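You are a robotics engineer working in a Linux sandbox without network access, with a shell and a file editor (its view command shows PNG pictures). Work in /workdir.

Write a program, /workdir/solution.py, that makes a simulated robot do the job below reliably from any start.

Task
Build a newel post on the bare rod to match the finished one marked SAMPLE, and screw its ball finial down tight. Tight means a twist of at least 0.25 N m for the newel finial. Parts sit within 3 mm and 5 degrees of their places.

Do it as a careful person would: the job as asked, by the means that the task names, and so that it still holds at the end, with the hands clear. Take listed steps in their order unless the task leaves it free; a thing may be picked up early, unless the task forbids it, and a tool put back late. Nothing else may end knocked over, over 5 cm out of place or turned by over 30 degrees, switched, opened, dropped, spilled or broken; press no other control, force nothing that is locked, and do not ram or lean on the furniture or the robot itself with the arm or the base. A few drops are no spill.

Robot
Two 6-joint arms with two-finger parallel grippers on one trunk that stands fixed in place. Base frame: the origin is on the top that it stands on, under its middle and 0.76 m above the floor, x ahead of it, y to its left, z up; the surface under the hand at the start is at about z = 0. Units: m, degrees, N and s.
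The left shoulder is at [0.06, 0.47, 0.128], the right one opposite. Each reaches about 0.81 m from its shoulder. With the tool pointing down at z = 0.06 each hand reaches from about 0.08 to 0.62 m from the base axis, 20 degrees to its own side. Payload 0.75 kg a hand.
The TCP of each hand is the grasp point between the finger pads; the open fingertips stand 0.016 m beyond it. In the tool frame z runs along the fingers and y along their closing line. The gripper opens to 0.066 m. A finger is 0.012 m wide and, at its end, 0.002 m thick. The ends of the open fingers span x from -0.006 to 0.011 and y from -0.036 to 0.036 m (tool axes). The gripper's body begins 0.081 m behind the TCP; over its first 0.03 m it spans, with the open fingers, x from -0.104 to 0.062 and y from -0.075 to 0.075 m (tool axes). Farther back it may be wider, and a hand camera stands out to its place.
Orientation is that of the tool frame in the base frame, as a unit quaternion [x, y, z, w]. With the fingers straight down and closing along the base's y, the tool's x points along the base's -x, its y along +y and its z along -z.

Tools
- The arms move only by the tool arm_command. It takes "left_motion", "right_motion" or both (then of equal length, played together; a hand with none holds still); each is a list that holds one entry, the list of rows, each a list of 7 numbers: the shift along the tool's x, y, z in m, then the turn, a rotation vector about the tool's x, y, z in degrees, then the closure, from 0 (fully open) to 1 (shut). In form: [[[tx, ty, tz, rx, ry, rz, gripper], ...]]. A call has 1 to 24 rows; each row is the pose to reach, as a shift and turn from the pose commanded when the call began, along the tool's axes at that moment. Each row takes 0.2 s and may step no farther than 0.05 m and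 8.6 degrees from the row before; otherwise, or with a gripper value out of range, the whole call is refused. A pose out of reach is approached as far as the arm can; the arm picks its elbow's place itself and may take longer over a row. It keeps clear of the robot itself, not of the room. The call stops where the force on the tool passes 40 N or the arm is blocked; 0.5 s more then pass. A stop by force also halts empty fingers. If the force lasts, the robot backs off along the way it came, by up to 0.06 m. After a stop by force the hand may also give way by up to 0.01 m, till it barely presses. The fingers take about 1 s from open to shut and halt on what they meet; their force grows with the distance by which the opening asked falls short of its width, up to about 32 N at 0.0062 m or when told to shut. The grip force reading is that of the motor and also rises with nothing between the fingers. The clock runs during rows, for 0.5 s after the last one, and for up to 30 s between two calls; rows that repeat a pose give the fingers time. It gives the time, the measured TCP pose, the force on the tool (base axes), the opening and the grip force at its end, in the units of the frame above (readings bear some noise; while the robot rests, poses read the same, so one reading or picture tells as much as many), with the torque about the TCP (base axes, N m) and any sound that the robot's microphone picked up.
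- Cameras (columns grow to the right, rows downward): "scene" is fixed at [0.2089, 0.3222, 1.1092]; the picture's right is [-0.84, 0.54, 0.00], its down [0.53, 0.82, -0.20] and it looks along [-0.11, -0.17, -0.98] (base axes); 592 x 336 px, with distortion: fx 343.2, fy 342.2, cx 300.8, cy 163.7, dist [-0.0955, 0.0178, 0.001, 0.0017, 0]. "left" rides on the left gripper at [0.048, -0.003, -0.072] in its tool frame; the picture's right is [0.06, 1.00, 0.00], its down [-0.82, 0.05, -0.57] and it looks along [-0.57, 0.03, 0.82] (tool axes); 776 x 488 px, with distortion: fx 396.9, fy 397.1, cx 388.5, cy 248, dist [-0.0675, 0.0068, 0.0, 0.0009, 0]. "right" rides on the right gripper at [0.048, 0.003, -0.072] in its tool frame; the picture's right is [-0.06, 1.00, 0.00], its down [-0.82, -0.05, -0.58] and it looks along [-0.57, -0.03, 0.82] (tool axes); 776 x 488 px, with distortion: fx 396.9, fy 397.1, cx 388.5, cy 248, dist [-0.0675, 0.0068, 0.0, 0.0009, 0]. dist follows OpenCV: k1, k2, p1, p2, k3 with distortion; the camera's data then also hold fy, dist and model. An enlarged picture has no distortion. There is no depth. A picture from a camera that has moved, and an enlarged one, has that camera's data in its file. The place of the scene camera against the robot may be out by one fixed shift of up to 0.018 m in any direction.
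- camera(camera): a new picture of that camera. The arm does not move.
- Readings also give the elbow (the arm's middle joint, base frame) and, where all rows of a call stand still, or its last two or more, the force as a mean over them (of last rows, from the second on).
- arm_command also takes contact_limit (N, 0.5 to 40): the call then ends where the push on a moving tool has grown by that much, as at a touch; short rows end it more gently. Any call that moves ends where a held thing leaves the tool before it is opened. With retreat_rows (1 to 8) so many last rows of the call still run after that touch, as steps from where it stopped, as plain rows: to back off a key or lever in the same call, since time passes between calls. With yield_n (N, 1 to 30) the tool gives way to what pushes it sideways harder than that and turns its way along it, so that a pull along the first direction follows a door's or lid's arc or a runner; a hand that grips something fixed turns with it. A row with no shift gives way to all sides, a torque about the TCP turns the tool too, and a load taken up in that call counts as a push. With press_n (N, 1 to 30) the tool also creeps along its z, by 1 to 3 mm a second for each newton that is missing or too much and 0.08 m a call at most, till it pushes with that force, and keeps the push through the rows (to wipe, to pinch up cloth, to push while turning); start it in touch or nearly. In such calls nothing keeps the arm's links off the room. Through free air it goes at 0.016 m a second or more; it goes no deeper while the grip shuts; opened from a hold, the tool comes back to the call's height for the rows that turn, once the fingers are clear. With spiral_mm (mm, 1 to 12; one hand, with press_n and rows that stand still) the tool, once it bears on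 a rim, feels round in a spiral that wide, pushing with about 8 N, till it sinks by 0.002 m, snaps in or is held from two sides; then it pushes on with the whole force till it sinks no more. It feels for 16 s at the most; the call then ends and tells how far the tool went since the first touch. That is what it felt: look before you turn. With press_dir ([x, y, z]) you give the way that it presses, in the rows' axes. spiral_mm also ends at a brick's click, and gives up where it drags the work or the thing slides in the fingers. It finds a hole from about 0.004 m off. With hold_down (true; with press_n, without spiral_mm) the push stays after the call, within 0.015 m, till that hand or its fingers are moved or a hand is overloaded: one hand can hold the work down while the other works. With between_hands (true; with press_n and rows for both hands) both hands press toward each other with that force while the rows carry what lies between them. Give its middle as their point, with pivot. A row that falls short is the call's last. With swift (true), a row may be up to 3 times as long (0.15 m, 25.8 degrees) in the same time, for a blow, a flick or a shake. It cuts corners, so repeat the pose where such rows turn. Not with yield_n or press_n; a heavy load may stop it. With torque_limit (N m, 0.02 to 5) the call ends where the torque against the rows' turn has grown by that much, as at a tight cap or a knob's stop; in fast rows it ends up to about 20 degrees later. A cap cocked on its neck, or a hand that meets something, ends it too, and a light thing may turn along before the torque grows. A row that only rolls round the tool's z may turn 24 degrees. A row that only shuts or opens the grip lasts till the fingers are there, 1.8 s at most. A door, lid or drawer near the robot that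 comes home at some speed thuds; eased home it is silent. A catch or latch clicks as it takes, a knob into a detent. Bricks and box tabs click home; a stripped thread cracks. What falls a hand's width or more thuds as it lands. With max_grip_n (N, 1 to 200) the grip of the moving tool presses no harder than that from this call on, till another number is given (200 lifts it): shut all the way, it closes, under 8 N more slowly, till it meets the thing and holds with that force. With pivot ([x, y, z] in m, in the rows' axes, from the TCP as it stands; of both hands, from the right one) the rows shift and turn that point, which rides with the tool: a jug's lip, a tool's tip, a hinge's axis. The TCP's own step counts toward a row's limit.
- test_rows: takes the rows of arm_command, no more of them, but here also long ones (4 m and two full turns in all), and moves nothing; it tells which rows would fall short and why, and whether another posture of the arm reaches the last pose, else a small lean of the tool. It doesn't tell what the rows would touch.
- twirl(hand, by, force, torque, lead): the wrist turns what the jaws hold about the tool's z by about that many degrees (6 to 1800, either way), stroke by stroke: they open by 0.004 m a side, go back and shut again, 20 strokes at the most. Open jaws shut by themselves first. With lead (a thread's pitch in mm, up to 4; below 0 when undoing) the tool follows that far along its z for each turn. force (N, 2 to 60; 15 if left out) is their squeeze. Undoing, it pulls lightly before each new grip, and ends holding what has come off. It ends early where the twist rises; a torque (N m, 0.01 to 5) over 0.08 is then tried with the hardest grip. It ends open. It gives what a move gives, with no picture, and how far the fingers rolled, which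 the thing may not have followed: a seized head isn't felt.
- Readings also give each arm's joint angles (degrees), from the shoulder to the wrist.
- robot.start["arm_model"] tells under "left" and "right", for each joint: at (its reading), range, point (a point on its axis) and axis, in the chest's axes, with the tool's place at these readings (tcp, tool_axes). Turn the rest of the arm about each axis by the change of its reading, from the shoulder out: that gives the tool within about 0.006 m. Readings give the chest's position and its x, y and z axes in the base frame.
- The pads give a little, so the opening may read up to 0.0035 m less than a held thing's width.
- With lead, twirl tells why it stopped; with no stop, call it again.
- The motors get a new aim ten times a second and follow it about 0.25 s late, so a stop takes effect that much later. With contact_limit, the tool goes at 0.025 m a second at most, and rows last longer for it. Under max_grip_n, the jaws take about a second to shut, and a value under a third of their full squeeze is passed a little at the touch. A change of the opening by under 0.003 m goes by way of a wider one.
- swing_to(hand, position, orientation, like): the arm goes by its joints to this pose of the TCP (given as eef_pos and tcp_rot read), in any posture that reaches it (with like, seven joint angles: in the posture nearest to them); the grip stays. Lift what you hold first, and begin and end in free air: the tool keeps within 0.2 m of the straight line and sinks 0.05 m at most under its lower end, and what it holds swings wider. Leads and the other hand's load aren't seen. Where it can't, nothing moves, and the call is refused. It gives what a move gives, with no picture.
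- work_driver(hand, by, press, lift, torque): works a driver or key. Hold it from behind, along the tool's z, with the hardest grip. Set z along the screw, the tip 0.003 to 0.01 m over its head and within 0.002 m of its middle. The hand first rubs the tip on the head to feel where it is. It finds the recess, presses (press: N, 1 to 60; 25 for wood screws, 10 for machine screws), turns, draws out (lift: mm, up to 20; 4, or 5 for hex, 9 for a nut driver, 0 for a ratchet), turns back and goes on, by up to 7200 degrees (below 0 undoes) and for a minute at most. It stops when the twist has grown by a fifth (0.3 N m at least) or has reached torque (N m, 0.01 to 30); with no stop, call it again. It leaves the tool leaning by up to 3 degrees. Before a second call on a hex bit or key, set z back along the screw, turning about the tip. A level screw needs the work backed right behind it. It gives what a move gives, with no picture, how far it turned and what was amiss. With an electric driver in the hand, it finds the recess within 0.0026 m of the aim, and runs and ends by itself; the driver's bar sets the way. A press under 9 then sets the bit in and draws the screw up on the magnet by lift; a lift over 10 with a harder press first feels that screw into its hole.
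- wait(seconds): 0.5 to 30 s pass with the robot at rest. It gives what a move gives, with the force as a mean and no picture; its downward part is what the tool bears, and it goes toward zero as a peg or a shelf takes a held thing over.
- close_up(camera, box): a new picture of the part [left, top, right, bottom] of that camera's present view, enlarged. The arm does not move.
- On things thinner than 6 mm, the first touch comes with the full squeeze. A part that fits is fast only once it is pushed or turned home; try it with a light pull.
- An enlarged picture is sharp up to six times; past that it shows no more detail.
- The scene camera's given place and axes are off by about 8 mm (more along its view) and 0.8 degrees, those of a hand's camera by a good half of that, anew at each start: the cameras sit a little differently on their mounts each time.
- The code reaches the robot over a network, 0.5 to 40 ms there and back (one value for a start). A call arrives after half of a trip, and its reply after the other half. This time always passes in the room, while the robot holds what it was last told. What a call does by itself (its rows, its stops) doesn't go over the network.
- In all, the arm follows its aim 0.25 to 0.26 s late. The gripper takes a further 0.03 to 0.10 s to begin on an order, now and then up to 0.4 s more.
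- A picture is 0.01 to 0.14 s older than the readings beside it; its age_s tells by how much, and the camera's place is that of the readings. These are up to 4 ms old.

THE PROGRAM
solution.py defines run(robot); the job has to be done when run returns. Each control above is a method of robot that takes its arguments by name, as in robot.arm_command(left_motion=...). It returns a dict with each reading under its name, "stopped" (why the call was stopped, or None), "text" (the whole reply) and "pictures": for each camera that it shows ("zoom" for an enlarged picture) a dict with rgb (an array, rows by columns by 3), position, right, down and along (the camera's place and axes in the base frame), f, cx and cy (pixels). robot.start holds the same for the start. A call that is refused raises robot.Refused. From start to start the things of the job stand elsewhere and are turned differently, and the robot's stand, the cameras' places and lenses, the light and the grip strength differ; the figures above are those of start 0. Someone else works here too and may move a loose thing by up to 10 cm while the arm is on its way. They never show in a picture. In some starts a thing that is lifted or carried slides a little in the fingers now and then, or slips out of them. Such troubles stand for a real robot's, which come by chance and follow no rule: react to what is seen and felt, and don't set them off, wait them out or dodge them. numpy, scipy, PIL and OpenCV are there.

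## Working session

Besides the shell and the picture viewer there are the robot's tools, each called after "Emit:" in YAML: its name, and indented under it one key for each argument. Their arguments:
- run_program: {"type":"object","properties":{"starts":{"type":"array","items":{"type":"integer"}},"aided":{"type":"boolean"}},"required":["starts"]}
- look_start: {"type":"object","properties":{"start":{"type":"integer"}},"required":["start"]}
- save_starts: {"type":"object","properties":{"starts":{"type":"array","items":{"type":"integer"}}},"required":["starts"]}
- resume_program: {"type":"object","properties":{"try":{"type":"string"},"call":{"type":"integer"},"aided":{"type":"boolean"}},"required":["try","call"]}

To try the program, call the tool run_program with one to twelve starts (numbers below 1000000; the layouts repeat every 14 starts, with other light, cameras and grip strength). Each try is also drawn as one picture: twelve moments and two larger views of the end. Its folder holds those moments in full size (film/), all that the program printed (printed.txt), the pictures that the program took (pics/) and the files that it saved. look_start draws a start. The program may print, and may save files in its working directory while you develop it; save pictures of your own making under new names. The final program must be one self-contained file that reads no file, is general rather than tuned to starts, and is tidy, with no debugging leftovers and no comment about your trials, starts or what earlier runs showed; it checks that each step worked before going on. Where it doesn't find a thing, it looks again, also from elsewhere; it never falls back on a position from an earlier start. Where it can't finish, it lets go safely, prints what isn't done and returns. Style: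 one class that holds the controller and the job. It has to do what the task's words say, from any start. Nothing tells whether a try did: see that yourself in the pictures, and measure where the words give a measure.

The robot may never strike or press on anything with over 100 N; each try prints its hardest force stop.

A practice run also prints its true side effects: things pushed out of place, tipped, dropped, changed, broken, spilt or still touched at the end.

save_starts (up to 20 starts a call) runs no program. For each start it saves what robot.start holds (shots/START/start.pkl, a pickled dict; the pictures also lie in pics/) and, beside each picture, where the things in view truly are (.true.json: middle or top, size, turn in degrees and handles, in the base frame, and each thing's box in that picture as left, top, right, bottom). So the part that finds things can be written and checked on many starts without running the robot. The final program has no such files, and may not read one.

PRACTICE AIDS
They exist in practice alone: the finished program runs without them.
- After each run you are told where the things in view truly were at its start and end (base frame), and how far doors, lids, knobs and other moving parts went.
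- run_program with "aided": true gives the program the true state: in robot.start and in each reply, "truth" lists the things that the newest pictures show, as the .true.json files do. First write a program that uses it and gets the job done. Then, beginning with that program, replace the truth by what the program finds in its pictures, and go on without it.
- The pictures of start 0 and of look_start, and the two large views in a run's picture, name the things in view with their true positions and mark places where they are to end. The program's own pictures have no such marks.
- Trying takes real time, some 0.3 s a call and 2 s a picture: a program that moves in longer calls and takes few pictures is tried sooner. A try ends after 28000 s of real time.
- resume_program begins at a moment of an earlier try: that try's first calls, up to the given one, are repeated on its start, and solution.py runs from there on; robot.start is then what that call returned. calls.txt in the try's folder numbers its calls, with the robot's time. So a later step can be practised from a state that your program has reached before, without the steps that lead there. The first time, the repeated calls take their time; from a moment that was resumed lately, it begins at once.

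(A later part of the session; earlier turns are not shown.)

```bash
cd /workdir && sed -n 1,300p src/d_job.py
```

```text
    # ------------------------------------------------------------ finding things

    def find_posts(self):
        """Look over the bench until the sample, known by its label, and the bare rod are found."""
        for arm in self.arms:
            self.rise(arm, CLEAR_HEIGHT)
        for (x, y), arm in itertools.product(SEARCH_SPOTS, self.arms):
            spot = np.array([x, arm.side * y, 0])
            view = self.look_down(arm, spot, 0.48, 35, 35)
            label = find_label(view, spot, 0.25)
            for plate in find_plates(view, spot, 0.25):
                if label is not None and np.linalg.norm(plate.position - label) < 0.09:
                    self.sample = plate.position * [1, 1, 0]
                elif self.sample is None or np.linalg.norm(plate.position - self.sample) > 0.12:
                    self.rod = plate.position * [1, 1, 0]
            if self.rod is not None and self.sample is not None:
                return
        raise RuntimeError("the sample and the bare rod weren't both found")

    def read_sample(self):
        arm = self.nearest_arm(self.sample)
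        for azimuth in (20, 40, 0, 60):
            view = self.look_across(arm, self.sample, -arm.side * azimuth)
            for plate in find_plates(view, self.sample, 0.12)[:1]:
                order, support = fit_sample(view, plate)
                if support > 0.55:
                    self.order, self.sample = order, plate.position * [1, 1, 0]
                    return
        raise RuntimeError("the order of the sample's parts couldn't be made out")

    def sight_post(self, arm, view, proof):
        """Find the post in a view, where it was or near there. Says whether it is where it was."""
        fit = arm.post and fit_post(view, arm.post.position, turn("z", bearing(arm.post.axes[:, 0])), self.stack, 0.5)
        if not (fit and proof(fit)):
            fit = find_post(view, self.rod, 0.13, self.stack, 0.5, proof)
        if fit is None or np.linalg.norm(fit.position - self.sample) < 0.1:
            return False
        before, arm.post, self.rod = self.rod, fit, fit.position * [1, 1, 0]
        return np.linalg.norm(self.rod - before) < 0.025

    def sight_tip(self, arm, azimuth, lean):
        """Measure the rod's tip from close to where the hand will be when it threads a part."""
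        for change in (0, 25, -25):
            tools = [leaning_tool(azimuth + change + more, lean) for more in fan(10, 60)]
            self.go_to_first(arm, ((self.rod + height * UP - 0.03 * heading(tool_angles(tool)[0]), tool)
                                   for height in (0.28, 0.31) for tool in tools), 0.015)
            if self.sight_post(arm, self.look(arm), is_post):
                return
        raise RuntimeError("the rod's tip isn't to be seen from above")

    def watch_post(self, arm, azimuth):
        """Put the arm where it sees the post from the side, about along this bearing."""
        for change in (0, 20, -20, 40):
            if self.sight_post(arm, self.look_across(arm, self.rod, azimuth + change), is_plate):
                return
        raise RuntimeError("the post isn't to be seen from the side")

    def look_over(self, spot, twist):
        """A view from above of the bench round this spot, with the two posts masked."""
        view = self.look_down(self.nearest_arm(spot), spot * [1, 1, 0], 0.38, 40, twist)
        mask_post(view, self.rod, self.stack)
        mask_post(view, self.sample, self.order)
        return view

    def find_kit(self):
        """Look over the bench until most of the parts are seen together."""
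        side = -np.sign(self.sample[1])
        for sign, (x, y) in itertools.product((side, -side), SEARCH_SPOTS):
            with noting_setback():
                spot = np.array([x, sign * y, 0])
                found = find_parts(self.look_over(spot, 35), dict.fromkeys(self.order, spot), 0.2, [])
                places = [place for strength, place in found.values() if strength > PLAIN]
                if len(places) >= 4:
                    self.last_seen = dict.fromkeys(self.order, np.median(places, axis=0))
                    return
        raise RuntimeError("the parts aren't to be seen on the bench")

    def check_loose(self, view):
        """Forget the parts that aren't where they were, of those that the view takes in."""
        for name, place in list(self.loose.items()):
            part = PARTS[name]
            rim = circle_edges(place + part.grip * UP, part.radius, 12)[:, :3]
            if is_visible(view, project(view, rim)).all() and locate_part(view, part, place)[0] < FAINT:
                del self.loose[name]

    def survey(self, name):
        """Look for the named part round where it was last, and for the others too. Says whether it was found."""
        wanted = [other for other in self.order if other not in self.stack]
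        evidence = dict.fromkeys(self.loose, PLAIN)

        def unsure():
            return [other for other in wanted if other not in self.loose or evidence[other] < PLAIN]

        for count, offset in enumerate(SURVEY_OFFSETS):
            focus = [name] if name in unsure() else unsure() or wanted
            spot = np.mean([self.last_seen[other] for other in focus], axis=0) + offset
            with noting_setback():
                view = self.look_over(spot, 35 + 45 * (count % 2))
                self.check_loose(view)
                centres = {other: self.last_seen[other] for other in unsure()}
                taken = [place for other, place in self.loose.items() if other not in centres]
                for other, (strength, place) in find_parts(view, centres, 0.18 + 0.01 * count, taken).items():
                    if other not in self.loose or strength > evidence[other]:
                        evidence[other], self.loose[other] = strength, place
            if not unsure() or (name in self.loose and count >= 2):
                self.last_seen.update(self.loose)
                return True
        print(f"The {name} isn't to be seen on the bench.")
        return False

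    # ------------------------------------------------------------ planning the grip

    def grip_pose(self, name, foot, tool):
        """The TCP's pose that holds a standing part, with the fingertips just off the ground."""
        tips = np.array([[-0.005, 0, 0.016], [0.010, 0, 0.016]]) - PINCH
        height = max(PARTS[name].grip, 0.001 - (tips @ tool[2]).min())
        return foot + height * UP - tool @ PINCH, tool

    def opening_for(self, name):
        return min(2 * PARTS[name].radius + 0.016, FULL_OPENING)

    def plan_azimuth(self, arm, name):
        """The way the fingers point while they take the part down the rod."""
        def merit(azimuth):
            tool = leaning_tool(azimuth, THREADING_LEAN)
            room = min(self.room(arm, self.grip_pose(name, self.rod + height * UP, tool), self.opening_for(name), "post")
                       for height in np.linspace(top_of(self.stack) + 0.008, ROD_TOP + HOVER + 0.008, 5))
            return min(room, 0.015) - 0.0001 * abs(azimuth - favourite)

        favourite = bearing(self.rod - arm.shoulder) - arm.side * 55
        return max(favourite + np.array(fan(5, 150)), key=merit)

    def plan_grip(self, arm, name, azimuth, failed):
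        """The tool's axes for picking a part up: with room, like those at the rod and unlike failed ones."""
        plans = []
        for lean in (THREADING_LEAN, 40, 35, 30, 25, 15, 5):
            over_rod = self.grip_pose(name, self.rod + (ROD_TOP + HOVER + 0.005) * UP, leaning_tool(azimuth, lean))
            if self.room(arm, over_rod) < 0.008:
                continue
            for way in range(0, 360, 5):
                point, tool = self.grip_pose(name, self.loose[name], leaning_tool(way, lean))
                room = self.room(arm, (point, tool), self.opening_for(name), name)
                if room > 0.002 and all(self.room(arm, (point + z * UP, tool), but=name) > 0.015 for z in (0.1, 0.2)):
                    effort = np.abs(inverse_kinematics(arm, point, tool) - inverse_kinematics(arm, *over_rod))[3:].max()
                    repeats = sum(np.linalg.norm(to_rotvec(tool.T @ other)) < 15 for other in failed)
                    plans.append((min(room, 0.014) - 0.00002 * effort + 0.00012 * lean - 0.004 * repeats, tool))
        if not plans:
            raise RuntimeError(f"there is no room to take hold of the {name}")
        return max(plans, key=lambda plan: plan[0])[1]

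    # ------------------------------------------------------------ picking a part up

    def pick(self, arm, name, tool):
        """Come down on the part, looking again on the way, and lift it."""
        part = PARTS[name]
        arm.closure = 1 - self.opening_for(name) / FULL_OPENING
        self.travel(arm, *self.grip_pose(name, self.loose[name] + 0.16 * UP, tool))
        for height, step, search in ((0.1, 0.03, 0.025), (0.045, 0.015, 0.006), (0.02, 0.007, 0.004), (0, 0.004, 0.003)):
            point, _ = self.grip_pose(name, self.loose[name] + height * UP, tool)
            self.move(arm, point, tool, step, **({"contact_limit": 20} if height < 0.1 else {}))
            if self.pose(arm)[0][2] > point[2] + 0.005 + 0.1 * height:
                raise RuntimeError(f"the hand met something on its way down to the {name}")
            view = self.look(arm)
            fit = fit_standing(view, part, self.loose[name], search)
            if fit.support < 0.5 or colour_match(view, part, fit.position) < 0.5:
                del self.loose[name]
                raise RuntimeError(f"the {name} isn't where it was")
            self.loose[name] = fit.position
            if self.room(arm, self.grip_pose(name, fit.position, tool), but=name) < -0.002:
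                raise RuntimeError(f"the {name} stands too close to something for this grip")
        self.settle(arm, *self.grip_pose(name, self.loose[name], tool), 0.0015)
        width = self.set_jaws(arm, 0)
        if abs(width + 0.001 - 2 * part.radius) > 0.005:
            raise RuntimeError(f"the jaws closed to {1000 * width:.0f} mm on the {name}")
        foot = fit_part(self.look(arm), part, self.loose.pop(name), 0.004, 0.004).position
        arm.held = SimpleNamespace(name=name, width=width, home=(foot, tool_angles(tool)[0]), threaded=False)
        self.hold_at(arm, foot, np.eye(3))
        self.doubt_sag(arm, 0.1)
        self.rise(arm, foot[2] + 0.18)

    def held_pose(self, arm):
        tcp, tool = self.pose(arm)
        return tcp + tool @ arm.held.position, tool @ arm.held.axes

    def hold_at(self, arm, foot, axes):
        """Take note that the held part has this pose now."""
        tcp, tool = self.pose(arm)
        arm.held.position, arm.held.axes = tool.T @ (foot - tcp), tool.T @ axes

    def carrying_pose(self, arm, foot, azimuth):
        """The TCP's pose that puts the held part upright with its foot at this point."""
        axis = arm.held.axes[:, 2]
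        across = unit(np.array([0.0, 1.0, 0.0]) - axis * axis[1])
        tool = turn("z", azimuth) @ np.stack([np.cross(axis, across), -across, axis])
        return foot - tool @ arm.held.position, tool

    # ------------------------------------------------------------ putting it on the rod

    def watch_tip(self, watcher, view, search):
        """Measure the rod's tip in an enlarged view from the side."""
        tip = fit_tip(view, watcher.post.tip, self.stack, search)
        if tip.support < 0.4:
            raise RuntimeError("the top of the post isn't where it was")
        watcher.post.tip = tip.position

    def see_held(self, arm):
        """Check with the hand's own camera whether the held part has slid in the fingers.

        The jaws keep its waist in the middle, so a crown that has moved toward one of them tells of a tilt.
        """
        part, (foot, axes) = PARTS[arm.held.name], self.held_pose(arm)
        crown = foot + part.crown * axes[:, 2]
        fit = fit_crown(self.look(arm), part, crown)
        if fit.support < 0.4:
            raise RuntimeError(f"the {arm.held.name} has turned in the fingers")
        if np.linalg.norm((fit.position - crown) * [1, 1, 0.25]) > 0.001:
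            jaws, lever = self.pose(arm)[1][:, 1], part.crown - part.grip
            tilt = np.degrees((fit.position - crown) @ jaws * lever / (lever**2 + 0.008**2))
            axes = from_rotvec(tilt * np.cross(UP, jaws)) @ axes
            self.hold_at(arm, fit.position - part.crown * axes[:, 2], axes)

    def watch_held(self, arm, tip_shows=True):
        """Have the other hand's camera measure the held part against the rod's tip. Says whether it could."""
        self.see_held(arm)
        watcher, part = self.other(arm), PARTS[arm.held.name]
        foot, axes = self.held_pose(arm)
        view = self.look_closely(watcher, watcher.backdrop.box)
        if tip_shows:
            self.watch_tip(watcher, view, 0.003)
        ignore_backdrop(view, watcher.backdrop)
        expected = watcher.post.tip + foot - arm.post.tip
        fit = fit_from_side(view, part, expected, axes, 0.0045, 12)
        if fit.support < 0.35:
            return False
        toward, *seen = side_axes(view, expected)
        tool = self.pose(arm)[1]
        tilted = from_rotvec(to_rotvec(fit.axes @ axes.T) @ toward * (tool[:, 1] @ toward) * tool[:, 1]) @ axes
        swing = (axes - tilted) @ (part.crown * UP)
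        self.hold_at(arm, foot + swing, tilted)
        forward = np.stack([heading(tool_angles(tool)[0]), UP], 1)
        arm.post.tip = arm.post.tip - forward @ np.linalg.solve(seen @ forward, seen @ (fit.position - expected - swing))
        return True

    def sight_for_threading(self, arm, azimuth, lean):
        """Have both hands find the rod's tip: the other one from the side, where it stays, and this one from above."""
        watcher = self.other(arm)
        self.watch_post(watcher, azimuth + arm.side * 90)
        watcher.backdrop = self.look_closely(watcher, self.box_around(watcher, watcher.post.tip + 0.02 * UP))
        self.watch_tip(watcher, watcher.backdrop, 0.012)
        self.sight_tip(arm, azimuth, lean)
        if np.linalg.norm((arm.post.position - watcher.post.position)[:2]) > 0.025:
            raise RuntimeError("the plate isn't where it was")

    def bring_over_rod(self, arm, azimuth):
        """Carry the held part to just over the rod, under the eyes of the other hand."""
        watcher, before = self.other(arm), self.other(arm).post
        self.travel(arm, *self.carrying_pose(arm, arm.post.tip + HOVER * UP, azimuth))
        if (not self.sight_post(watcher, self.look(watcher), is_plate)
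                or np.linalg.norm(watcher.post.position - before.position) > 0.012):
            raise RuntimeError("the plate isn't where it was")
        watcher.post = before
        self.move(arm, *self.carrying_pose(arm, arm.post.tip + 0.025 * UP, azimuth), 0.005)
        self.watch_held(arm)

    def thread(self, arm, azimuth):
        """Feel the held part onto the rod's tip."""
        def over_tip(height):
            return self.carrying_pose(arm, arm.post.tip + nudge * heading(azimuth + 90) + height * UP, azimuth)

        is_finial = arm.held.name == FINIAL
        entry, pushes = (0.0015, (0.008, 0.012)) if is_finial else (0.008, (0.013, 0.02))
        for nudge in (0, 0.002, -0.002, 0.004, -0.004):
            self.move(arm, *over_tip(0.012), 0.005)
            self.watch_held(arm)
            self.settle(arm, *over_tip(0.005))
            for push in pushes:
                self.move(arm, *over_tip(-push), 0.002, free=False)
                seen = self.watch_held(arm, tip_shows=False)
                foot, axes = self.held_pose(arm)
                depth = arm.post.tip[2] - foot[2]
                in_line = level_distance(arm.post.tip, foot) < 0.006 and axes[2, 2] > np.cos(np.radians(7))
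                if in_line and depth > entry and (seen or not is_finial):
                    arm.held.threaded, arm.post.tip = True, foot + depth * UP
                    return
                if not in_line or depth < entry - 0.006:
                    break
            self.move(arm, self.pose(arm)[0] + (depth + 0.016) * UP, self.pose(arm)[1], 0.005)
        raise RuntimeError(f"the {arm.held.name} didn't go onto the rod")

    def on_rod(self, arm, height):
        """The point on the rod at this height over the bench."""
        return arm.post.tip + (height - ROD_TOP) * UP

    def slide_down(self, arm, height, azimuth):
        """Take the threaded part down to this height, or as far as there is room for the hand."""
        start = self.held_pose(arm)[0][2] - self.on_rod(arm, 0)[2]
        for level in np.linspace(start, height, int(abs(start - height) / 0.035) + 2)[1:]:
            foot = self.on_rod(arm, level)
            self.move(arm, *self.carrying_pose(arm, foot, azimuth), 0.005, free=False)
```

```bash
cd /workdir && sed -n 300,600p src/d_job.py; cat src/z_tail.py
```

```text
            self.move(arm, *self.carrying_pose(arm, foot, azimuth), 0.005, free=False)
            if self.held_pose(arm)[0][2] > foot[2] + 0.008:
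                raise RuntimeError(f"the {arm.held.name} stuck on the rod")

    def pivot_held(self, arm, lean):
        """With the part on the rod and the grip eased, lean the fingers further about their pads.

        The pads drag the part along until it binds on the rod, so they go a little past the mark and come back.
        """
        tcp, tool = self.pose(arm)
        foot, _ = self.held_pose(arm)
        azimuth, start = tool_angles(tool)
        pads = foot + UP * np.clip((tcp + tool @ PINCH - foot)[2], 0, PARTS[arm.held.name].height)
        pinch = tool.T @ (pads - tcp)
        self.set_jaws(arm, 0, 5)
        tools = [leaning_tool(azimuth, angle) for angle in np.arange(lean + 3, start, -1.5)[::-1]]
        self.follow(arm, [(pads - axes @ pinch, axes) for axes in tools], free=False)
        self.set_jaws(arm, 0)
        self.move(arm, pads - leaning_tool(azimuth, lean) @ pinch, leaning_tool(azimuth, lean), free=False)
        self.hold_at(arm, foot, np.eye(3))

    def lower(self, arm, azimuth):
        """Take the threaded part down to its seat, with the fingers leaning so that the rod passes the hand."""
        seat = top_of(self.stack)
        point, tool = self.carrying_pose(arm, self.on_rod(arm, seat), azimuth)
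        if gap_to_posts(HAND_BODY @ tool.T + point, [(*arm.post.tip[:2], ROD_RADIUS, arm.post.tip[2], 0.0)]) < 0.005:
            self.slide_down(arm, ROD_TOP - PARTS[arm.held.name].height - 0.008, azimuth)
            self.pivot_held(arm, THREADING_LEAN + 1)
        self.slide_down(arm, seat, azimuth)

    def free_hand(self, arm):
        """Let go of what the hand holds, on the rod or else where it came from, and back away."""
        held = arm.held
        if held and not held.threaded:
            point, tool = self.carrying_pose(arm, *held.home)
            self.rise(arm, point[2] + 0.16)
            self.travel(arm, point + 0.16 * UP, tool)
            self.move(arm, point + 0.02 * UP, tool, 0.015)
            self.move(arm, point, tool, 0.003, free=False)
            self.loose[held.name] = held.home[0]
        self.set_jaws(arm, self.opening_for(held.name) if held else FULL_OPENING)
        arm.held = None
        self.doubt_sag(arm, 0.1)
        point, tool = self.pose(arm)
        if held and held.threaded:
            self.move(arm, point - 0.06 * tool[:, 2], tool, 0.008)
        arm.closure = 0.0
        self.rise(arm, 0.27)

    def height_on_rod(self, watcher, name):
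        """How far the part sits above its seat, as seen from the side; None if it isn't there."""
        part, below = PARTS[name], (top_of(self.stack) - ROD_TOP) * UP
        view = self.look_closely(watcher, self.box_around(watcher, watcher.post.tip + below + 0.01 * UP))
        if name == FINIAL:
            self.watch_tip(watcher, view, 0.012)
            seat = watcher.post.tip + below
        else:
            seat = watcher.post.position + top_of(self.stack) * watcher.post.axes[:, 2]
        fit = fit_from_side(view, part, seat + 0.005 * UP, np.eye(3), 0.01, 0)
        if fit.support < 0.45 or colour_match(view, part, fit.position) < 0.5:
            return None
        return fit.position[2] - seat[2]

    def is_fitted(self, watcher, name, azimuth):
        """Whether the part rests on its seat, or the finial on the rod's tip."""
        for change in (0, 25, -25):
            self.watch_post(watcher, azimuth + change)
            height = self.height_on_rod(watcher, name)
            if height is not None and height < (0.0108 if name == FINIAL else 0.004):
                return True
        return False

    def take_to_rod(self, name, failed):
        """Make one attempt to put the part on the rod. Says whether it is there."""
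        for arm in self.arms:
            if arm.held:
                self.free_hand(arm)
        if not self.survey(name):
            watcher = self.nearest_arm(self.sample)
            return self.is_fitted(watcher, name, watcher.side * 50)
        arm = self.nearest_arm(self.loose[name])
        azimuth = self.plan_azimuth(arm, name)
        tool = self.plan_grip(arm, name, azimuth, failed)
        self.sight_for_threading(arm, azimuth, tool_angles(tool)[1])
        carried = False
        with noting_setback():
            self.pick(arm, name, tool)
            self.bring_over_rod(arm, azimuth)
            carried = True
            self.thread(arm, azimuth)
            if name != FINIAL:
                self.lower(arm, azimuth)
        self.free_hand(arm)
        if name in self.loose:
            failed.append(tool)
            return False
        return carried and self.is_fitted(self.other(arm), name, azimuth + arm.side * 90)

    def put_on(self, name):
        """Put the next part on the rod, starting over whenever something goes amiss."""
        failed = []
        for _ in range(ATTEMPTS):
            with noting_setback():
                if self.take_to_rod(name, failed):
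                    return
        raise RuntimeError(f"the {name} couldn't be put on the rod")

    # ------------------------------------------------------------ screwing the finial down

    def turning_pose(self, azimuth, lean, back=0.0):
        """The TCP's pose with the finial's ball between the pads, or so far back from there."""
        tool = leaning_tool(azimuth, lean)
        return self.loose[FINIAL] + PARTS[FINIAL].grip * UP - (BALL_DEPTH + back) * tool[:, 2], tool

    def longest_stroke(self, arm, lean):
        """The first and the last azimuth of the longest turn about the ball that has room."""
        strokes, first, before = [(0, 0)], None, None
        for azimuth in range(360, -360, -10):
            point, tool = self.turning_pose(azimuth, lean)
            q = inverse_kinematics(arm, point, tool)
            if min(self.room(arm, (point + rise * UP, tool), but=FINIAL) for rise in (-0.012, 0.01)) < 0.012:
                first = None
                continue
            if first is None or np.abs(q - before).max() > 40:
                first = azimuth
            before = q
            if first - azimuth <= 300:
                strokes.append((first, azimuth))
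        return max(strokes, key=lambda stroke: stroke[0] - stroke[1])

    def plan_strokes(self, failed):
        """The arm, the lean and the stroke for turning the finial, with a way for the hand to come and go."""
        plans = []
        for arm, lean in itertools.product(self.arms, fan(10, 40)):
            self.loose[FINIAL] = arm.post.position + FINIAL_START * UP
            first, last = self.longest_stroke(arm, lean)
            ways = ((azimuth, lean + more) for more in fan(10, 30) for azimuth in range(last, first + 1, 10))
            way_in = next((way for way in ways if self.room(arm, self.turning_pose(*way, 0.06)) > 0.012), None)
            if first - last >= 40 and way_in:
                plans.append(SimpleNamespace(arm=arm, lean=lean, first=first, last=last, way_in=way_in))
        if not plans:
            raise RuntimeError("there is no room to turn the finial")
        return max(plans, key=lambda plan: plan.first - plan.last - 3 * abs(plan.lean)
                   - 80 * failed.count((plan.arm.hand, plan.lean)))

    def see_ball(self, arm, search):
        fit = fit_part(self.look(arm), PARTS[FINIAL], self.loose[FINIAL], search, 0.004)
        if fit.support < 0.4:
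            raise RuntimeError("the finial isn't to be seen between the fingers")
        self.loose[FINIAL] = fit.position

    def reach_ball(self, plan):
        """Put the open fingers round the ball, looking again on the way."""
        azimuth, lean = plan.way_in
        self.travel(plan.arm, *self.turning_pose(azimuth, lean, 0.06))
        for search, back in ((0.02, 0.03), (0.006, 0.012), (0.004, 0.0)):
            self.see_ball(plan.arm, search)
            self.move(plan.arm, *self.turning_pose(azimuth, lean if back > 0.02 else plan.lean, back), 0.008)

    def leave_ball(self, plan):
        self.set_jaws(plan.arm, FULL_OPENING)
        self.sweep(plan, plan.way_in[0], 24)
        self.move(plan.arm, *self.turning_pose(*plan.way_in, 0.06), 0.008)

    def sweep(self, plan, end, step, press=None, **options):
        """Turn the hand about the ball to this azimuth. A hand that grips follows the thread and presses down."""
        start = plan.last + (tool_angles(self.pose(plan.arm)[1])[0] - plan.last + 30) % 360 - 30
        path = []
        for azimuth in np.linspace(start, end, int(abs(end - start) / step) + 2)[1:]:
            point, tool = self.turning_pose(azimuth, plan.lean)
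            sink = 0 if press is None else press + THREAD_PITCH * (start - azimuth) / 360
            path.append((point - sink * UP, tool))
        return self.follow(plan.arm, path, free=press is None, swift=step > 8, **options)

    def regrip(self, plan, azimuth, force):
        """Take hold of the ball afresh. Gives the twist that the joints' friction alone shows."""
        self.sweep(plan, min(azimuth + 6, plan.first), 24)
        self.see_ball(plan.arm, 0.003)
        self.sweep(plan, azimuth, 2)
        idle = self.twist(plan)
        self.settle(plan.arm, *self.turning_pose(azimuth, plan.lean), 0.0015)
        if abs(self.set_jaws(plan.arm, 0, force) + 0.001 - 2 * PARTS[FINIAL].radius) > 0.004:
            raise RuntimeError("the jaws didn't close on the ball")
        return idle

    def twist(self, plan):
        """The torque against screwing down, as the wrist's last joint bears it."""
        axis = self.pose(plan.arm)[1][:, 2]
        return self.reading(plan.arm, "moment") @ axis / axis[2]

    def finial_gap(self, watcher):
        gap = self.height_on_rod(watcher, FINIAL)
        if gap is None:
            raise RuntimeError("the finial isn't to be seen on the rod")
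        return gap

    def run_down(self, plan, gap, force):
        """Turn the finial with a light grip, stroke by stroke, until it meets its seat."""
        seat, stroke = self.loose[FINIAL][2] - gap, plan.first - plan.last
        for turned in range(0, 3600, stroke):
            self.regrip(plan, plan.first, force)
            left = self.loose[FINIAL][2] - seat
            if gap - left < THREAD_PITCH * turned / 720 - 0.002:
                raise RuntimeError("the finial doesn't go down the thread")
            resisted = self.sweep(plan, plan.last, 24 if left > 0.003 else 6, 0.002, torque_limit=0.15)
            if resisted and left > 0.003:
                self.sweep(plan, plan.first, 6, 0.002)
            self.set_jaws(plan.arm, 0.06)
            if resisted and left <= 0.003:
                return
        raise RuntimeError("the finial didn't meet its seat")

    def wring(self, plan):
        """With a firm grip, turn on in small steps until the twist is well over the one asked for.

        The hand presses down the while, which keeps the plate from turning on the bench.
        """
        idle, twists = self.regrip(plan, plan.first - 6, 200), [0.0]
        for azimuth in range(plan.first - 10, max(plan.last, plan.first - 90), -4):
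            self.sweep(plan, azimuth, 2, min(0.004 + 0.001 * len(twists), 0.012))
            twists.append(self.twist(plan) - idle)
            if min(twists[-2:]) > 1.5 * TIGHT_TORQUE:
                return twists[-1]
        raise RuntimeError(f"the finial's twist rose to only {max(twists):.2f} N m")

    def tighten(self, failed):
        """Screw the finial down from wherever it is on the thread, and give the twist that it took."""
        self.loose[FINIAL] = self.rod + FINIAL_START * UP
        for arm in sorted(self.arms, key=lambda arm: np.linalg.norm(self.pose(arm)[0] - self.loose[FINIAL])):
            self.watch_post(arm, arm.side * 50)
        plan, force = self.plan_strokes(failed), 8 + 4 * len(failed)
        failed.append((plan.arm.hand, plan.lean))
        watcher = self.other(plan.arm)
        gap = self.finial_gap(watcher)
        self.loose[FINIAL] = plan.arm.post.position + (top_of(self.stack) + gap) * UP
        self.reach_ball(plan)
        try:
            self.run_down(plan, gap, force)
            twist = self.wring(plan)
        finally:
            self.leave_ball(plan)
        self.park(plan.arm)
        if self.finial_gap(watcher) > 0.0015:
            raise RuntimeError("the finial is tight on the thread but not down on its seat")
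        return twist

    def fit_finial(self):
        """Put the finial on and screw it down, starting over whenever something goes amiss."""
        self.put_on(FINIAL)
        failed = []
        for _ in range(ATTEMPTS):
            with noting_setback():
                return self.tighten(failed)
            with noting_setback():
                watcher, nearer = sorted(self.arms, key=lambda arm: -np.linalg.norm(self.pose(arm)[0] - self.rod))
                self.rise(nearer, CLEAR_HEIGHT)
                if not self.is_fitted(watcher, FINIAL, watcher.side * 50):
                    del self.loose[FINIAL]
                    self.put_on(FINIAL)
        raise RuntimeError("the finial couldn't be screwed down tight")

    # ------------------------------------------------------------ the job

    def build(self):
        self.find_posts()
        self.calibrate()
        self.read_sample()
        self.find_kit()
        for name in self.order[:-1]:
            self.put_on(name)
            self.stack.append(name)
        return self.fit_finial()

    def run(self):
        try:
            twist = self.build()
            print(f"The post is built, and its finial is screwed down with {twist:.2f} N m.")
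        except RuntimeError as trouble:
            missing = ", ".join(name for name in self.order if name not in self.stack)
            print(f"Giving up: {trouble}. Not done: {missing}.")
        for arm in self.arms:
            try:
                if arm.held:
                    self.free_hand(arm)
                self.park(arm)
            except RuntimeError as trouble:
                print(f"The {arm.hand} arm stays where it is: {trouble}.")

def run(robot):
    NewelBuilder(robot).run()
```

```bash
cd /workdir && cat src/b_vision.py
```

```text
# ---------------------------------------------------------------- vision

def make_view(picture, position=None, axes=None, rgb=None):
    """A picture with its lens and the camera's pose; `blind` marks what the robot itself hides."""
    if axes is None:
        position = np.array(picture["position"], float)
        axes = np.stack([picture["right"], picture["down"], picture["along"]], 1)
        axes = Rotation.from_matrix(axes).as_matrix()
    if rgb is None:
        rgb = np.asarray(picture["rgb"], np.float32)
        rgb = rgb * np.float32(140 / max(np.percentile(rgb, 70), 20))
    smooth = cv2.GaussianBlur(rgb, (0, 0), 0.9)
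    return SimpleNamespace(
        rgb=rgb, position=position, axes=axes, blind=np.zeros(rgb.shape[:2], np.uint8), heeded=1, fields={},
        focal=np.array([picture["f"], picture.get("fy", picture["f"])]),
        centre=np.array([picture["cx"], picture["cy"]]),
        dist=np.array(picture.get("dist", np.zeros(5)), float),
        gradient=[cv2.Sobel(smooth, -1, *order, ksize=3) / 8 for order in ((1, 0), (0, 1))])


def ignore_backdrop(view, backdrop):
    """Heed only those edges of a view that lie where it differs from an earlier one of the same scene."""
    now, before = (cv2.GaussianBlur(picture.rgb, (0, 0), 1.5) + 5 for picture in (view, backdrop))
    change = np.abs(now - np.median(now / before, axis=(0, 1)) * before).max(2)
    slope = np.hypot(*backdrop.gradient).max(2)
    changed = (change > 5 + cv2.dilate(slope, np.ones((5, 5)))).astype(np.uint8)
    changed = cv2.dilate(cv2.morphologyEx(changed, cv2.MORPH_OPEN, np.ones((3, 3))), np.ones((11, 11)))
    view.heeded, view.fields = changed[..., None], {}
    view.gradient = [gradient * view.heeded for gradient in view.gradient]


def project(view, points):
    local = (points - view.position) @ view.axes
    flat = np.clip(local[..., :2] / np.maximum(local[..., 2:], 1e-4), -1.6, 1.6)
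    x, y = flat[..., 0], flat[..., 1]
    k1, k2, p1, p2 = view.dist[:4]
    r2 = x * x + y * y
    scale = 1 + k1 * r2 + k2 * r2 * r2
    bent = np.stack([x * scale + 2 * p1 * x * y + p2 * (r2 + 2 * x * x),
                     y * scale + p1 * (r2 + 2 * y * y) + 2 * p2 * x * y], -1)
    return bent * view.focal + view.centre


def sample(image, pixels, outside=0):
    """The image's values at an array of pixel positions."""
    flat = pixels.reshape(-1, 2).astype(np.float32)
    padded = np.vstack([flat, np.zeros((-len(flat) % 1024, 2), np.float32)]).reshape(-1, 1024, 2)
    values = cv2.remap(image, padded, None, cv2.INTER_LINEAR, borderValue=[outside] * 4)
    return values.reshape(-1, *image.shape[2:])[:len(flat)].reshape(*pixels.shape[:-1], *image.shape[2:])


def is_visible(view, pixels):
    return sample(view.blind, pixels, outside=1) == 0


def mask_post(view, foot, stack):
    """Mark the part of a view that the parts on a rod hide."""
    rims = np.vstack([circle_edges(foot + height * UP, POST_RADIUS, 12) for height in (0, top_of(stack))])
    cv2.fillConvexPoly(view.blind, cv2.convexHull(project(view, rims[:, :3]).astype(np.int32)), 1)


def brassiness(rgb):
    """1 for the deep yellow of brass, 0 for steel and wood."""
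    red, green, blue = np.moveaxis(rgb, -1, 0)
    return np.clip(((np.minimum(red, 1.3 * green) - blue) / (red + green + blue + 30) - 0.21) / 0.06, 0, 1)


def edge_field(rgb, blur):
    """The picture's edges as vectors of length up to 1, whatever their contrast.

    A vector points at twice the angle of the edge's normal, so that it doesn't matter which
    side of the edge is the brighter.
    """
    def doubled_slope(width):
        smooth = cv2.GaussianBlur(rgb, (0, 0), width)
        slope = (cv2.Sobel(smooth, -1, 1, 0, ksize=3) + 1j * cv2.Sobel(smooth, -1, 0, 1, ksize=3)) / 8
        return (slope * slope).sum(2)

    sharp, soft = doubled_slope(blur), doubled_slope(3 * blur)
    nearby = cv2.dilate(np.abs(sharp), np.ones((2 * int(blur + 0.8) + 1,) * 2))
    field = sharp / (0.8 * nearby + 2 * np.abs(soft) + 20 / blur**2)
    return np.dstack([field.real, field.imag]).astype(np.float32)


def level_grid(centre, half, step, height):
    ticks = np.arange(-half, half + step / 2, step)
    x, y = np.meshgrid(centre[0] + ticks, centre[1] + ticks)
    return np.dstack([x, y, np.full_like(x, height)])


def circle_edges(centre, radius, count):
    """Points and tangents of a level circle."""
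    angle = (np.arange(count) + 0.5) * 2 * np.pi / count
    out = np.stack([np.cos(angle), np.sin(angle), 0 * angle], 1)
    return np.hstack([np.asarray(centre) + radius * out, np.cross(UP, out)])


def line_edges(start, end, count):
    start, end = np.asarray(start, float), np.asarray(end, float)
    points = start + (np.arange(count)[:, None] + 0.5) / count * (end - start)
    return np.hstack([points, np.tile(unit(end - start), (count, 1))])


def plate_edges():
    corners = np.array([[1, 1], [-1, 1], [-1, -1], [1, -1], [1, 1]])
    sides = [line_edges([*a, PLATE_TOP], [*b, PLATE_TOP], 20)
             for a, b in zip(PLATE_HALF * corners, PLATE_HALF * corners[1:])]
    bolts = [circle_edges([*c, PLATE_TOP], BOLT_RADIUS, 16) for c in BOLT_OFFSET * corners[:4]]
    return np.vstack(sides + bolts)


def rod_edges(camera, bare_from):
    """The flanks and the tip of the rod, as seen from a camera placed in the plate's axes."""
    distance = np.hypot(*camera[:2])
    spread = np.degrees(np.arccos(min(ROD_RADIUS / distance, 1)))
    feet = [ROD_RADIUS * heading(bearing(camera) + side * spread) for side in (-1, 1)]
    count = int(6 + 120 * (ROD_TOP - bare_from))
    flanks = [line_edges(foot + (bare_from + 0.003) * UP, foot + (ROD_TOP - 0.001) * UP, count)
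              for foot in feet]
    return np.vstack(flanks + [circle_edges(ROD_TOP * UP, ROD_TIP_RADIUS, TIP_POINTS)])


def part_edges(part, camera, spacing=0.003):
    """The silhouette and the crisp circles that a camera sees of a part, all in the part's axes."""
    outline = np.vstack([[0, part.outline[0, 1]], part.outline, [0, part.height]])
    runs = np.diff(outline, axis=0)
    normals = unit(runs[:, ::-1] * [1, -1])
    distance, toward = np.hypot(*camera[:2]), bearing(camera)
    least = 0.013 / np.linalg.norm(camera - part.height * UP)
    edges = [circle_edges(height * UP, radius, int(max(6.3 * radius, least) / spacing)) for radius, height in part.circles]
    for (radius, height), run, (out, up), before, ahead in zip(outline[1:], runs[1:], normals[1:], normals, runs):
        if (ahead[0] * run[1] - ahead[1] * run[0] > 0
                and all(np.hypot(radius - r, height - z) > 0.001 for r, z in part.circles)):
            corner = circle_edges(height * UP, radius, int(6.3 * radius / spacing))
            sight = np.stack([corner[:, :2] @ camera[:2] / radius - radius, 0 * corner[:, 0] + camera[2] - height], 1)
            edges.append(corner[(sight @ before) * (sight @ [out, up]) < 0])
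        grazing = (radius * out - (camera[2] - height) * up) / (distance * out + 1e-9)
        if abs(grazing) < 1:
            for side in (-1, 1):
                flank = heading(toward + side * np.degrees(np.arccos(grazing)))
                edges.append(line_edges(radius * flank + height * UP, (radius + run[0]) * flank + (height + run[1]) * UP,
                                        round(np.hypot(*run) / spacing)))
    return unhidden(np.vstack(edges), part, camera)


def unhidden(edges, part, camera):
    """The edges that the part doesn't hide from the camera."""
    rays = edges[:, None, :3] + np.geomspace(0.001, 0.25, 24)[:, None] * unit(camera - edges[:, None, :3])
    solid = np.interp(rays[..., 2], part.outline[:, 1], part.outline[:, 0], left=0, right=0) - 0.0003
    return edges[np.all(np.linalg.norm(rays[..., :2], axis=2) > solid, axis=1)]


def finger_edges(opening):
    outlines = [FINGER_OUTLINE * [1, side, 1] + [0, side * opening / 2, 0] for side in (-1, 1)]
    return np.vstack([line_edges(a, b, 14) for outline in outlines for a, b in zip(outline, outline[1:])])


def placed(edges, position, axes):
    return np.hstack([edges[:, :3] @ axes.T + position, edges[:, 3:] @ axes.T])


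def edge_pixels(view, edges):
    """Where the edges lie in the picture, and their normals there."""
    pixels = project(view, edges[:, :3])
    along = unit(project(view, edges[:, :3] + 1e-4 * edges[:, 3:]) - pixels)
    return pixels, along[:, ::-1] * [1, -1]


def match_edges(view, pixels, normals, reach):
    """The offset along each normal to the best edge within reach, and whether there is one."""
    offsets = np.arange(-reach - 3, reach + 3.01, 0.25)
    probes = pixels[:, None] + offsets[:, None] * normals[:, None]
    probes = probes + np.multiply.outer([-1.3, 0, 1.3], normals[:, None, ::-1] * [1, -1])
    dx, dy = (sample(gradient, probes).mean(0) for gradient in view.gradient)
    nx, ny = normals[:, None, :1], normals[:, None, 1:]
    across = np.linalg.norm(dx * nx + dy * ny, axis=2)
    aligned = across > 1.5 * np.linalg.norm(dy * nx - dx * ny, axis=2)
    centre = across[:, 12:-12]
    peak = (centre >= across[:, 11:-13]) & (centre > across[:, 13:-11]) & aligned[:, 12:-12]
    crispness = centre - (across[:, :-24] + across[:, 24:]) / 3
    offsets = offsets[12:-12]
    worth = peak * np.sqrt(np.clip(crispness - 1, 0, 20)) * np.exp(-(offsets / reach) ** 2)
    return offsets[worth.argmax(1)], worth.max(1) > 0


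def fit_pose(view, model, position, axes, position_doubt, angle_doubt, reaches=(6, 4, 3, 2, 2), pivot=None):
    """Move a model until its edges lie on the picture's. The doubts say how far it may go.

    The model is a function of the camera's place in the model's axes. The result's `support`
    is the share of the visible edges that the picture confirms.
    """
    pivot = np.zeros(3) if pivot is None else pivot
    doubt = np.r_[np.broadcast_to(position_doubt, 3), np.broadcast_to(angle_doubt, 3)]

    def pose(x):
        moved = from_rotvec(x[3:] * doubt[3:]) @ axes
        return position + x[:3] * doubt[:3] + (axes - moved) @ pivot, moved

    def misfit(x):
        origin, moved = pose(x)
        error = ((project(view, points @ moved.T + origin) - targets) * normals).sum(1)
        soft = np.sign(error) * np.sqrt(np.log1p((error / scale) ** 2)) * scale
        return np.r_[soft / 1.2, x]

    x = np.zeros(6)
    for reach in reaches:
        origin, moved = pose(x)
        edges = model((view.position - origin) @ moved)
        pixels, normals = edge_pixels(view, placed(edges, origin, moved))
        visible = is_visible(view, pixels)
        offsets, found = match_edges(view, pixels, normals, reach)
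        found &= visible
        points, normals, scale = edges[found, :3], normals[found], reach / 3
        targets = pixels[found] + offsets[found, None] * normals
        x = least_squares(misfit, x, diff_step=None, max_nfev=12).x
    origin, moved = pose(x)
    confirmed = found & (np.abs(offsets) < 1.3)
    return SimpleNamespace(position=origin, axes=moved, confirmed=confirmed, visible=visible,
                           support=confirmed.sum() / max(visible.sum(), 0.4 * len(visible)))


def best_fit(fits):
    return max(fits, key=lambda fit: fit.support)


def edge_agreement(view, edges, points, blur=1.5):
    """How well the picture bears out each edge, from -1 to 1, if it is moved to these points."""
    if blur not in view.fields:
        view.fields[blur] = edge_field(view.rgb, blur) * (view.blind == 0)[..., None] * view.heeded
    _, normals = edge_pixels(view, edges)
    wanted = (normals[:, 0] + 1j * normals[:, 1]) ** 2
    found = sample(view.fields[blur], project(view, points))
    return found[..., 0] * wanted.real + found[..., 1] * wanted.imag


def best_shift(view, edges, shifts, blur=1.5):
    """Of these shifts of the edges, the one that suits the picture best, with its score."""
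    scores = edge_agreement(view, edges, edges[:, :3] + shifts[:, None], blur).mean(1)
    return shifts[scores.argmax()], scores.max()


def fit_part(view, part, position, search, depth):
    """Fit a standing part to a view, within `search` sideways and `depth` up or down."""
    def shifted(start, half, step, blur):
        count = 2 * int(half / step) + 1
        edges = placed(part_edges(part, view.position - start, 0.004), start, np.eye(3))
        shift, score = best_shift(view, edges, box_points((-half, half), (-half, half), (0, 0), (count, count, 1)), blur)
        return score, start + shift

    sight = position + part.grip * UP - view.position
    pixel = np.linalg.norm(sight) / view.focal[0]
    if search > 20 * pixel:
        position = shifted(position, search, 3 * pixel, 3.0)[1]
    swell = depth * part.radius / np.linalg.norm(sight) / pixel
    rises = np.linspace(-depth, depth, 2 * int(np.ceil(swell / 2)) + 1)
    guesses = [shifted(position + rise * sight / sight[2], min(search, 20 * pixel), 1.5 * pixel, 1.5) for rise in rises]
    fits = [fit_pose(view, lambda camera: part_edges(part, camera), start, np.eye(3), (0.003, 0.003, 0.002), (0.3, 0.3, 0.01), (3, 2, 2))
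            for _, start in sorted(guesses, key=lambda guess: -guess[0])[:3]]
    return best_fit(fits)


def fit_standing(view, part, guess, search):
    """Fit a part that stands on the board or, if the picture clearly says so, on the bench."""
    sight = guess + part.grip * UP - view.position
    board, bench = (fit_part(view, part, guess + (floor - guess[2]) * sight / sight[2], search, 0.003)
                    for floor in (BOARD_TOP, 0.0))
    return bench if bench.support > board.support + 0.1 else board


def fit_crown(view, part, crown):
    """Fit the top face of a part, or its ball, to a view from above, however the rest of it is tilted."""
    if part.circles:
        radius = part.outline[-1, 0]
        part = turned_part([(radius, part.height - 0.0001), (radius, part.height)], part.circles, part.height)
    fit = fit_part(view, part, crown - part.crown * UP, 0.001, 0.001)
    if fit.support < 0.7:
        fit = best_fit([fit, fit_part(view, part, crown - part.crown * UP, 0.012, 0.008)])
    fit.position = fit.position + part.crown * fit.axes[:, 2]
    return fit


def fit_post(view, position, axes, stack, doubt):
    """Fit the plate and its rod to a view, tilting them by about `doubt` degrees at the most.

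    The result's `tip` is the top of the rod, and it has a support for the plate and for the rod.
    """
    def plate(camera):
        return unhidden(plate_edges(), stacked(stack), camera)

    def rod(camera):
        return rod_edges(camera, top_of(stack))

    edges = placed(plate((view.position - position) @ axes), position, axes)
    shift, _ = best_shift(view, edges, level_grid([0, 0], 0.02, 0.001, 0).reshape(-1, 3))
    fit = best_fit(fit_pose(view, plate, start, axes, (0.03, 0.03, 0.007 * doubt), (doubt, doubt, 4), (8, 6, 4, 3))
                   for start in (position, position + shift))
    plate_support, edges = fit.support, rod((view.position - fit.position) @ fit.axes)
    flanks = len(edges) - TIP_POINTS
    beyond = [line_edges(flank[:3] * [1, 1, 0] + (ROD_TOP + 0.005) * UP, flank[:3] * [1, 1, 0] + (ROD_TOP + 0.02) * UP, 5)
              for flank in edges[[0, flanks - 1]]]
    weights = np.r_[np.full(flanks, 1 / max(flanks, 30)), np.full(TIP_POINTS, 1 / TIP_POINTS), np.full(10, -0.04)]
    edges = np.vstack([edges, *beyond])
    half = min(0.008 * doubt, 0.016)
    shifts = box_points((-half, half), (-half, half), (0, 0), (2 * int(half / 0.0005) + 1,) * 2 + (1,))
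    standing = placed(edges, fit.position, fit.axes)
    points = standing[:, :3] + shifts[:, None] * edges[:, 2:3] / ROD_TOP
    shift = shifts[(edge_agreement(view, standing, points) @ weights).argmax()]
    axes = from_rotvec(np.degrees(np.cross(UP, shift) / ROD_TOP)) @ fit.axes
    fit = fit_pose(view, lambda camera: np.vstack([plate(camera), rod(camera)]), fit.position, axes,
                   (0.01, 0.01, 0.007 * doubt), (doubt / 2, doubt / 2, 2), (4, 3, 2, 2))
    fit.rod_support = fit.confirmed[-TIP_POINTS - flanks:] @ weights[:-10] / weights[:-10].sum()
    fit.plate_support, fit.tip = plate_support, fit.position + ROD_TOP * fit.axes[:, 2]
    return fit


def peaks(scores, count, spacing):
    """The indices of the highest places of a map, at least `spacing` cells apart."""
    tops = scores >= cv2.dilate(scores, np.ones((2 * spacing + 1,) * 2))
    return sorted(zip(*np.nonzero(tops & (scores > 0))), key=lambda cell: -scores[cell])[:count]


def search_plates(view, centre, half):
    """The two most plate-like places within `half` of the centre, as (position, yaw)."""
    step, size = 0.002, 56
    grid = level_grid(centre, half + size * step, step, PLATE_TOP)
    pixels = project(view, grid)
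    seen = cv2.erode(is_visible(view, pixels).astype(np.uint8), np.ones((5, 5)))
    field = edge_field(sample(view.rgb, pixels), 1.2) * seen[..., None]
    poses, maps = list(itertools.product(range(0, 90, 3), (0.96, 1.0, 1.04))), []
    for yaw, scale in poses:
        edges = placed(plate_edges(), np.zeros(3), turn("z", yaw))
        cells = np.round(edges[:, :2] * scale / step).astype(int) + size
        wanted = -(edges[:, 3] + 1j * edges[:, 4]) ** 2
        template = np.zeros((2 * size + 1, 2 * size + 1, 2), np.float32)
        np.add.at(template, (cells[:, 1], cells[:, 0]), np.stack([wanted.real, wanted.imag], 1))
        maps.append(cv2.matchTemplate(field, template, cv2.TM_CCORR))
    best = np.argmax(maps, axis=0)
    return [(grid[row + size, column + size] * [1, 1, 0], poses[best[row, column]][0])
            for row, column in peaks(np.max(maps, axis=0), 2, 30)]


def is_post(fit):
    return fit.support > 0.6 and fit.rod_support > 0.55


def is_plate(fit):
    return fit.plate_support > 0.6


def find_post(view, centre, half, stack, doubt, proof=is_post):
    """The fit of the plate whose rod carries this stack, or None if the view doesn't show it."""
    fits = (fit_post(view, position, turn("z", yaw), stack, doubt) for position, yaw in search_plates(view, centre, half))
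    return next(filter(proof, fits), None)


def find_plates(view, centre, half):
    """The fits of the plates near the centre, whatever stands on them."""
    fits = [fit_pose(view, lambda camera: plate_edges(), position, turn("z", yaw), 0.02, 1, (8, 6, 4, 3))
            for position, yaw in search_plates(view, centre, half)]
    return [fit for fit in fits if fit.support > 0.6]


def find_label(view, centre, half):
    """The middle of the sample's red label, if it lies within `half` of the centre."""
    step = 0.002
    grid = level_grid(centre, half, step, PLATE_TOP)
    red, green, blue = np.moveaxis(sample(view.rgb, project(view, grid)), -1, 0)
    mask = ((red > 2.2 * np.maximum(green, blue)) & (red > 70)).astype(np.uint8)
    count, labels = cv2.connectedComponents(cv2.morphologyEx(mask, cv2.MORPH_CLOSE, np.ones((7, 7))))
    blobs = [grid[labels == label] for label in range(1, count)]
    blobs = [blob for blob in blobs if 0.0004 < len(blob) * step**2 < 0.0025]
    return max(blobs, key=len).mean(0) * [1, 1, 0] if blobs else None


def warmth(view):
    """How much redder than the bench each pixel is: below -0.1 for steel that mirrors the ceiling."""
    if "warmth" not in view.fields:
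        smooth = cv2.GaussianBlur(view.rgb, (0, 0), 1.5) + 8
        ratio = np.log(smooth[..., 0] / smooth[..., 2])
        view.fields["warmth"] = ratio - np.median(ratio[(view.blind == 0) & (smooth.mean(2) > 70)])
    return view.fields["warmth"]


def steel_share(view, part, position):
    """The share of a standing part's top that has the colour of steel, seen from above."""
    top = sample(warmth(view), project(view, circle_edges(position + part.height * UP, 0.0105, 24)[:, :3]))
    return np.mean(top < -0.04)


def evidence_for(view, part, position):
    """The length of the part's edges that a view from above bears out, less what it belies."""
    spacing = 0.002
    edges = placed(part_edges(part, view.position - position, spacing), position, np.eye(3))
    edges = edges[is_visible(view, project(view, edges[:, :3]))]
    length = spacing * (edge_agreement(view, edges, edges[:, :3], 1.0) - 0.2).sum()
    if not part.circles:
        length = (length + 0.04) * np.clip(2 * glint(view, part, position) - 0.2, 0, 1)
    if not part.brass:
        length *= np.clip((steel_share(view, part, position) - 0.4) / 0.3, 0, 1)
    return length * colour_match(view, part, position, (0.6, 0.75, 0.9, 1.0, 1.1))


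def glint(view, part, position):
    """From 0 to 1, how clearly the middle of a polished ball mirrors a lamp while its rim stays dull."""
    rings = np.stack([circle_edges(position + part.grip * UP, share * part.radius, 40)[:, :3]
                      for share in (0.1, 0.2, 0.3, 0.4, 0.5, 0.8)])
    light = sample(view.rgb, project(view, rings)).mean(2)
    return np.clip(light[:-1].max() / (np.percentile(light[-1], 80) + 1) - 1, 0, 1)


def colour_match(view, part, position, radii=(0.6, 0.75, 0.9)):
    """From 1 where the part's body shows the colour of its metal to 0 where it shows the other's."""
    sight = unit(view.position - position)
    across = unit(np.cross(sight, heading(30)))
    ring = circle_edges(np.zeros(3), part.radius, 40)[:, :2] @ [across, np.cross(sight, across)]
    points = position + part.grip * UP + np.multiply.outer(radii, ring)
    brass = brassiness(sample(view.rgb, project(view, points))).mean(1).max()
    return np.clip(brass / 0.4 if part.brass else (0.6 - brass) / 0.3, 0, 1)


def find_parts(view, centres, reach, taken):
    """The evidence for each named part within reach of its centre, and its place. Some places are taken."""
    spots, claims, names = list(taken), {}, list(centres)
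    for name, centre in centres.items():
        part, grid = PARTS[name], level_grid(centre, reach, 0.002, BOARD_TOP)
        rings = np.vstack([circle_edges(height * UP, radius, 20)
                           for radius, height in part.circles[:2] + [(part.radius, part.grip)]])
        scores = edge_agreement(view, placed(rings, centre, np.eye(3)), grid[:, :, None] + rings[:, :3]).mean(2)
        scores *= np.linalg.norm((grid - centre)[..., :2], axis=2) < reach
        for cell in peaks(scores.astype(np.float32), 12, 12):
            claim = locate_part(view, part, grid[cell])
            spot = next((i for i, place in enumerate(spots) if level_distance(place, claim[1]) < 0.03), len(spots))
            if spot == len(spots):
                spots.append(claim[1])
            if claim[0] > claims.get((name, spot), [0])[0]:
                claims[name, spot] = claim
    free = range(len(taken), len(spots))
    table = np.array([[claims.get((name, spot), [0])[0] for spot in free] for name in names], ndmin=2)
    return {names[row]: claims[names[row], free[column]]
            for row, column in zip(*linear_sum_assignment(table, maximize=True)) if table[row, column] > FAINT}


def locate_part(view, part, guess):
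    """The evidence for a part near the guess, on the board or on the bench, and its place."""
    sight = guess + part.height * UP - view.position
    places = [guess + (floor - guess[2]) * sight / sight[2] for floor in (BOARD_TOP, 0.0)]
    shifts = box_points((-0.004, 0.004), (-0.004, 0.004), (0, 0), (17, 17, 1))
    places = [place + best_shift(view, placed(part_edges(part, view.position - place), place, np.eye(3)), shifts, 1.0)[0] for place in places]
    return max(evidence_for(view, part, place) for place in places), places[0]


def read_order(view, foot, axes):
    """The order of the parts on a finished post, by the outline and the colour at every height."""
    names = [name for name in PARTS if name != FINIAL]
    camera = (view.position - foot) @ axes

    @functools.cache
    def merit(name, below):
        part, height = PARTS[name], top_of(below) * UP
        edges = part_edges(turned_part(part.outline, [], 0.0), camera - height, 0.001)
        across = np.abs(edges[:, :3] @ unit(np.cross(UP, camera))) > 0.9 * np.hypot(*edges[:, :2].T)
        flanks = placed(edges[across], foot + axes @ height, axes)
        agreement = edge_agreement(view, flanks, flanks[:, :3]).mean()
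        front = box_points((0, 0), (-0.008, 0.008), (0.003, part.height - 0.003), (1, 5, 9)) + height
        front = (front + [0.8 * part.radius, 0, 0]) @ (axes @ turn("z", bearing(camera))).T + foot
        brass = brassiness(sample(view.rgb, project(view, front))).mean()
        return part.height * (agreement + 0.5 * (brass if part.brass else -brass))

    best = max(itertools.permutations(names),
               key=lambda order: sum(merit(name, frozenset(order[:i])) for i, name in enumerate(order)))
    return [*best, FINIAL]


def fit_sample(view, plate):
    """The order of the parts on a finished post, and the share of its outline that then fits."""
    ball, top = PARTS[FINIAL], top_of(PARTS) - PARTS[FINIAL].height
    seat = plate.position + top * plate.axes[:, 2]
    edges = placed(part_edges(ball, view.position - seat), seat, np.eye(3))
    shift, _ = best_shift(view, edges, np.outer(np.linspace(-0.012, 0.012, 49), view.axes[:, 0]))
    axes = from_rotvec(np.degrees(np.cross(UP, shift)) / top) @ plate.axes
    order = read_order(view, plate.position, axes)
    fit = fit_pose(view, lambda camera: np.vstack([plate_edges(), part_edges(stacked(order), camera)]),
                   plate.position, axes, 0.005, 1, (4, 3, 2))
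    return order, fit.confirmed[len(plate_edges()):].mean()


def side_axes(view, point):
    """Level toward the camera, level across its sight, and up, as the rows of a matrix."""
    toward = unit((view.position - point) * [1, 1, 0])
    return np.stack([toward, np.cross(UP, toward), UP])


def side_shifts(view, point, half, step):
    """Shifts across the sight of a camera that looks from the side."""
    count = 2 * int(half / step) + 1
    return box_points((0, 0), (-half, half), (-half, half), (1, count, count)) @ side_axes(view, point)


def fit_tip(view, tip, stack, search):
    """Fit the top of the post to an enlarged view from the side. Its `position` is the tip's."""
    shoulder = max(THREAD_START, top_of(stack))
    thread = [(0.0045, shoulder + 0.0001), (0.0045, ROD_TOP - 0.002), (ROD_TIP_RADIUS, ROD_TOP - 0.0018),
              (ROD_TIP_RADIUS, ROD_TOP)]
    post = turned_part(np.vstack([stacked(stack).outline[:-1], [(ROD_RADIUS, shoulder)], thread]),
                       [(ROD_RADIUS, THREAD_START), (ROD_TIP_RADIUS, ROD_TOP)], 0.0)

    def top(camera):
        edges = part_edges(post, camera + ROD_TOP * UP, 0.001)
        return placed(edges[edges[:, 2] > ROD_TOP - 0.042], -ROD_TOP * UP, np.eye(3))

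    shift, _ = best_shift(view, placed(top(view.position - tip), tip, np.eye(3)), side_shifts(view, tip, search, 0.0003))
    return fit_pose(view, top, tip + shift, np.eye(3), 0.0005, 0.2, (4, 3))


def fit_from_side(view, part, position, axes, slide, tilt):
    """Fit a part to an enlarged view from the side, if it may have slid and tilted this far."""
    middle, toward = part.crown * UP, side_axes(view, position)[0]
    shifts, guesses = side_shifts(view, position, slide, 0.0005), []
    for angle in np.arange(-tilt, tilt + 0.1, 2):
        tilted = from_rotvec(angle * toward) @ axes
        start = position + (axes - tilted) @ middle
        edges = placed(part_edges(part, (view.position - start) @ tilted, 0.002), start, tilted)
        shift, score = best_shift(view, edges, shifts, 2.0)
        guesses.append((score - 0.002 * abs(angle) - 3 * np.linalg.norm(shift), start + shift, tilted))
    _, start, tilted = max(guesses, key=lambda guess: guess[0])
    return fit_pose(view, lambda camera: part_edges(part, camera, 0.0015), start, tilted,
                    0.001, 0.7, (5, 4, 3), middle)
```

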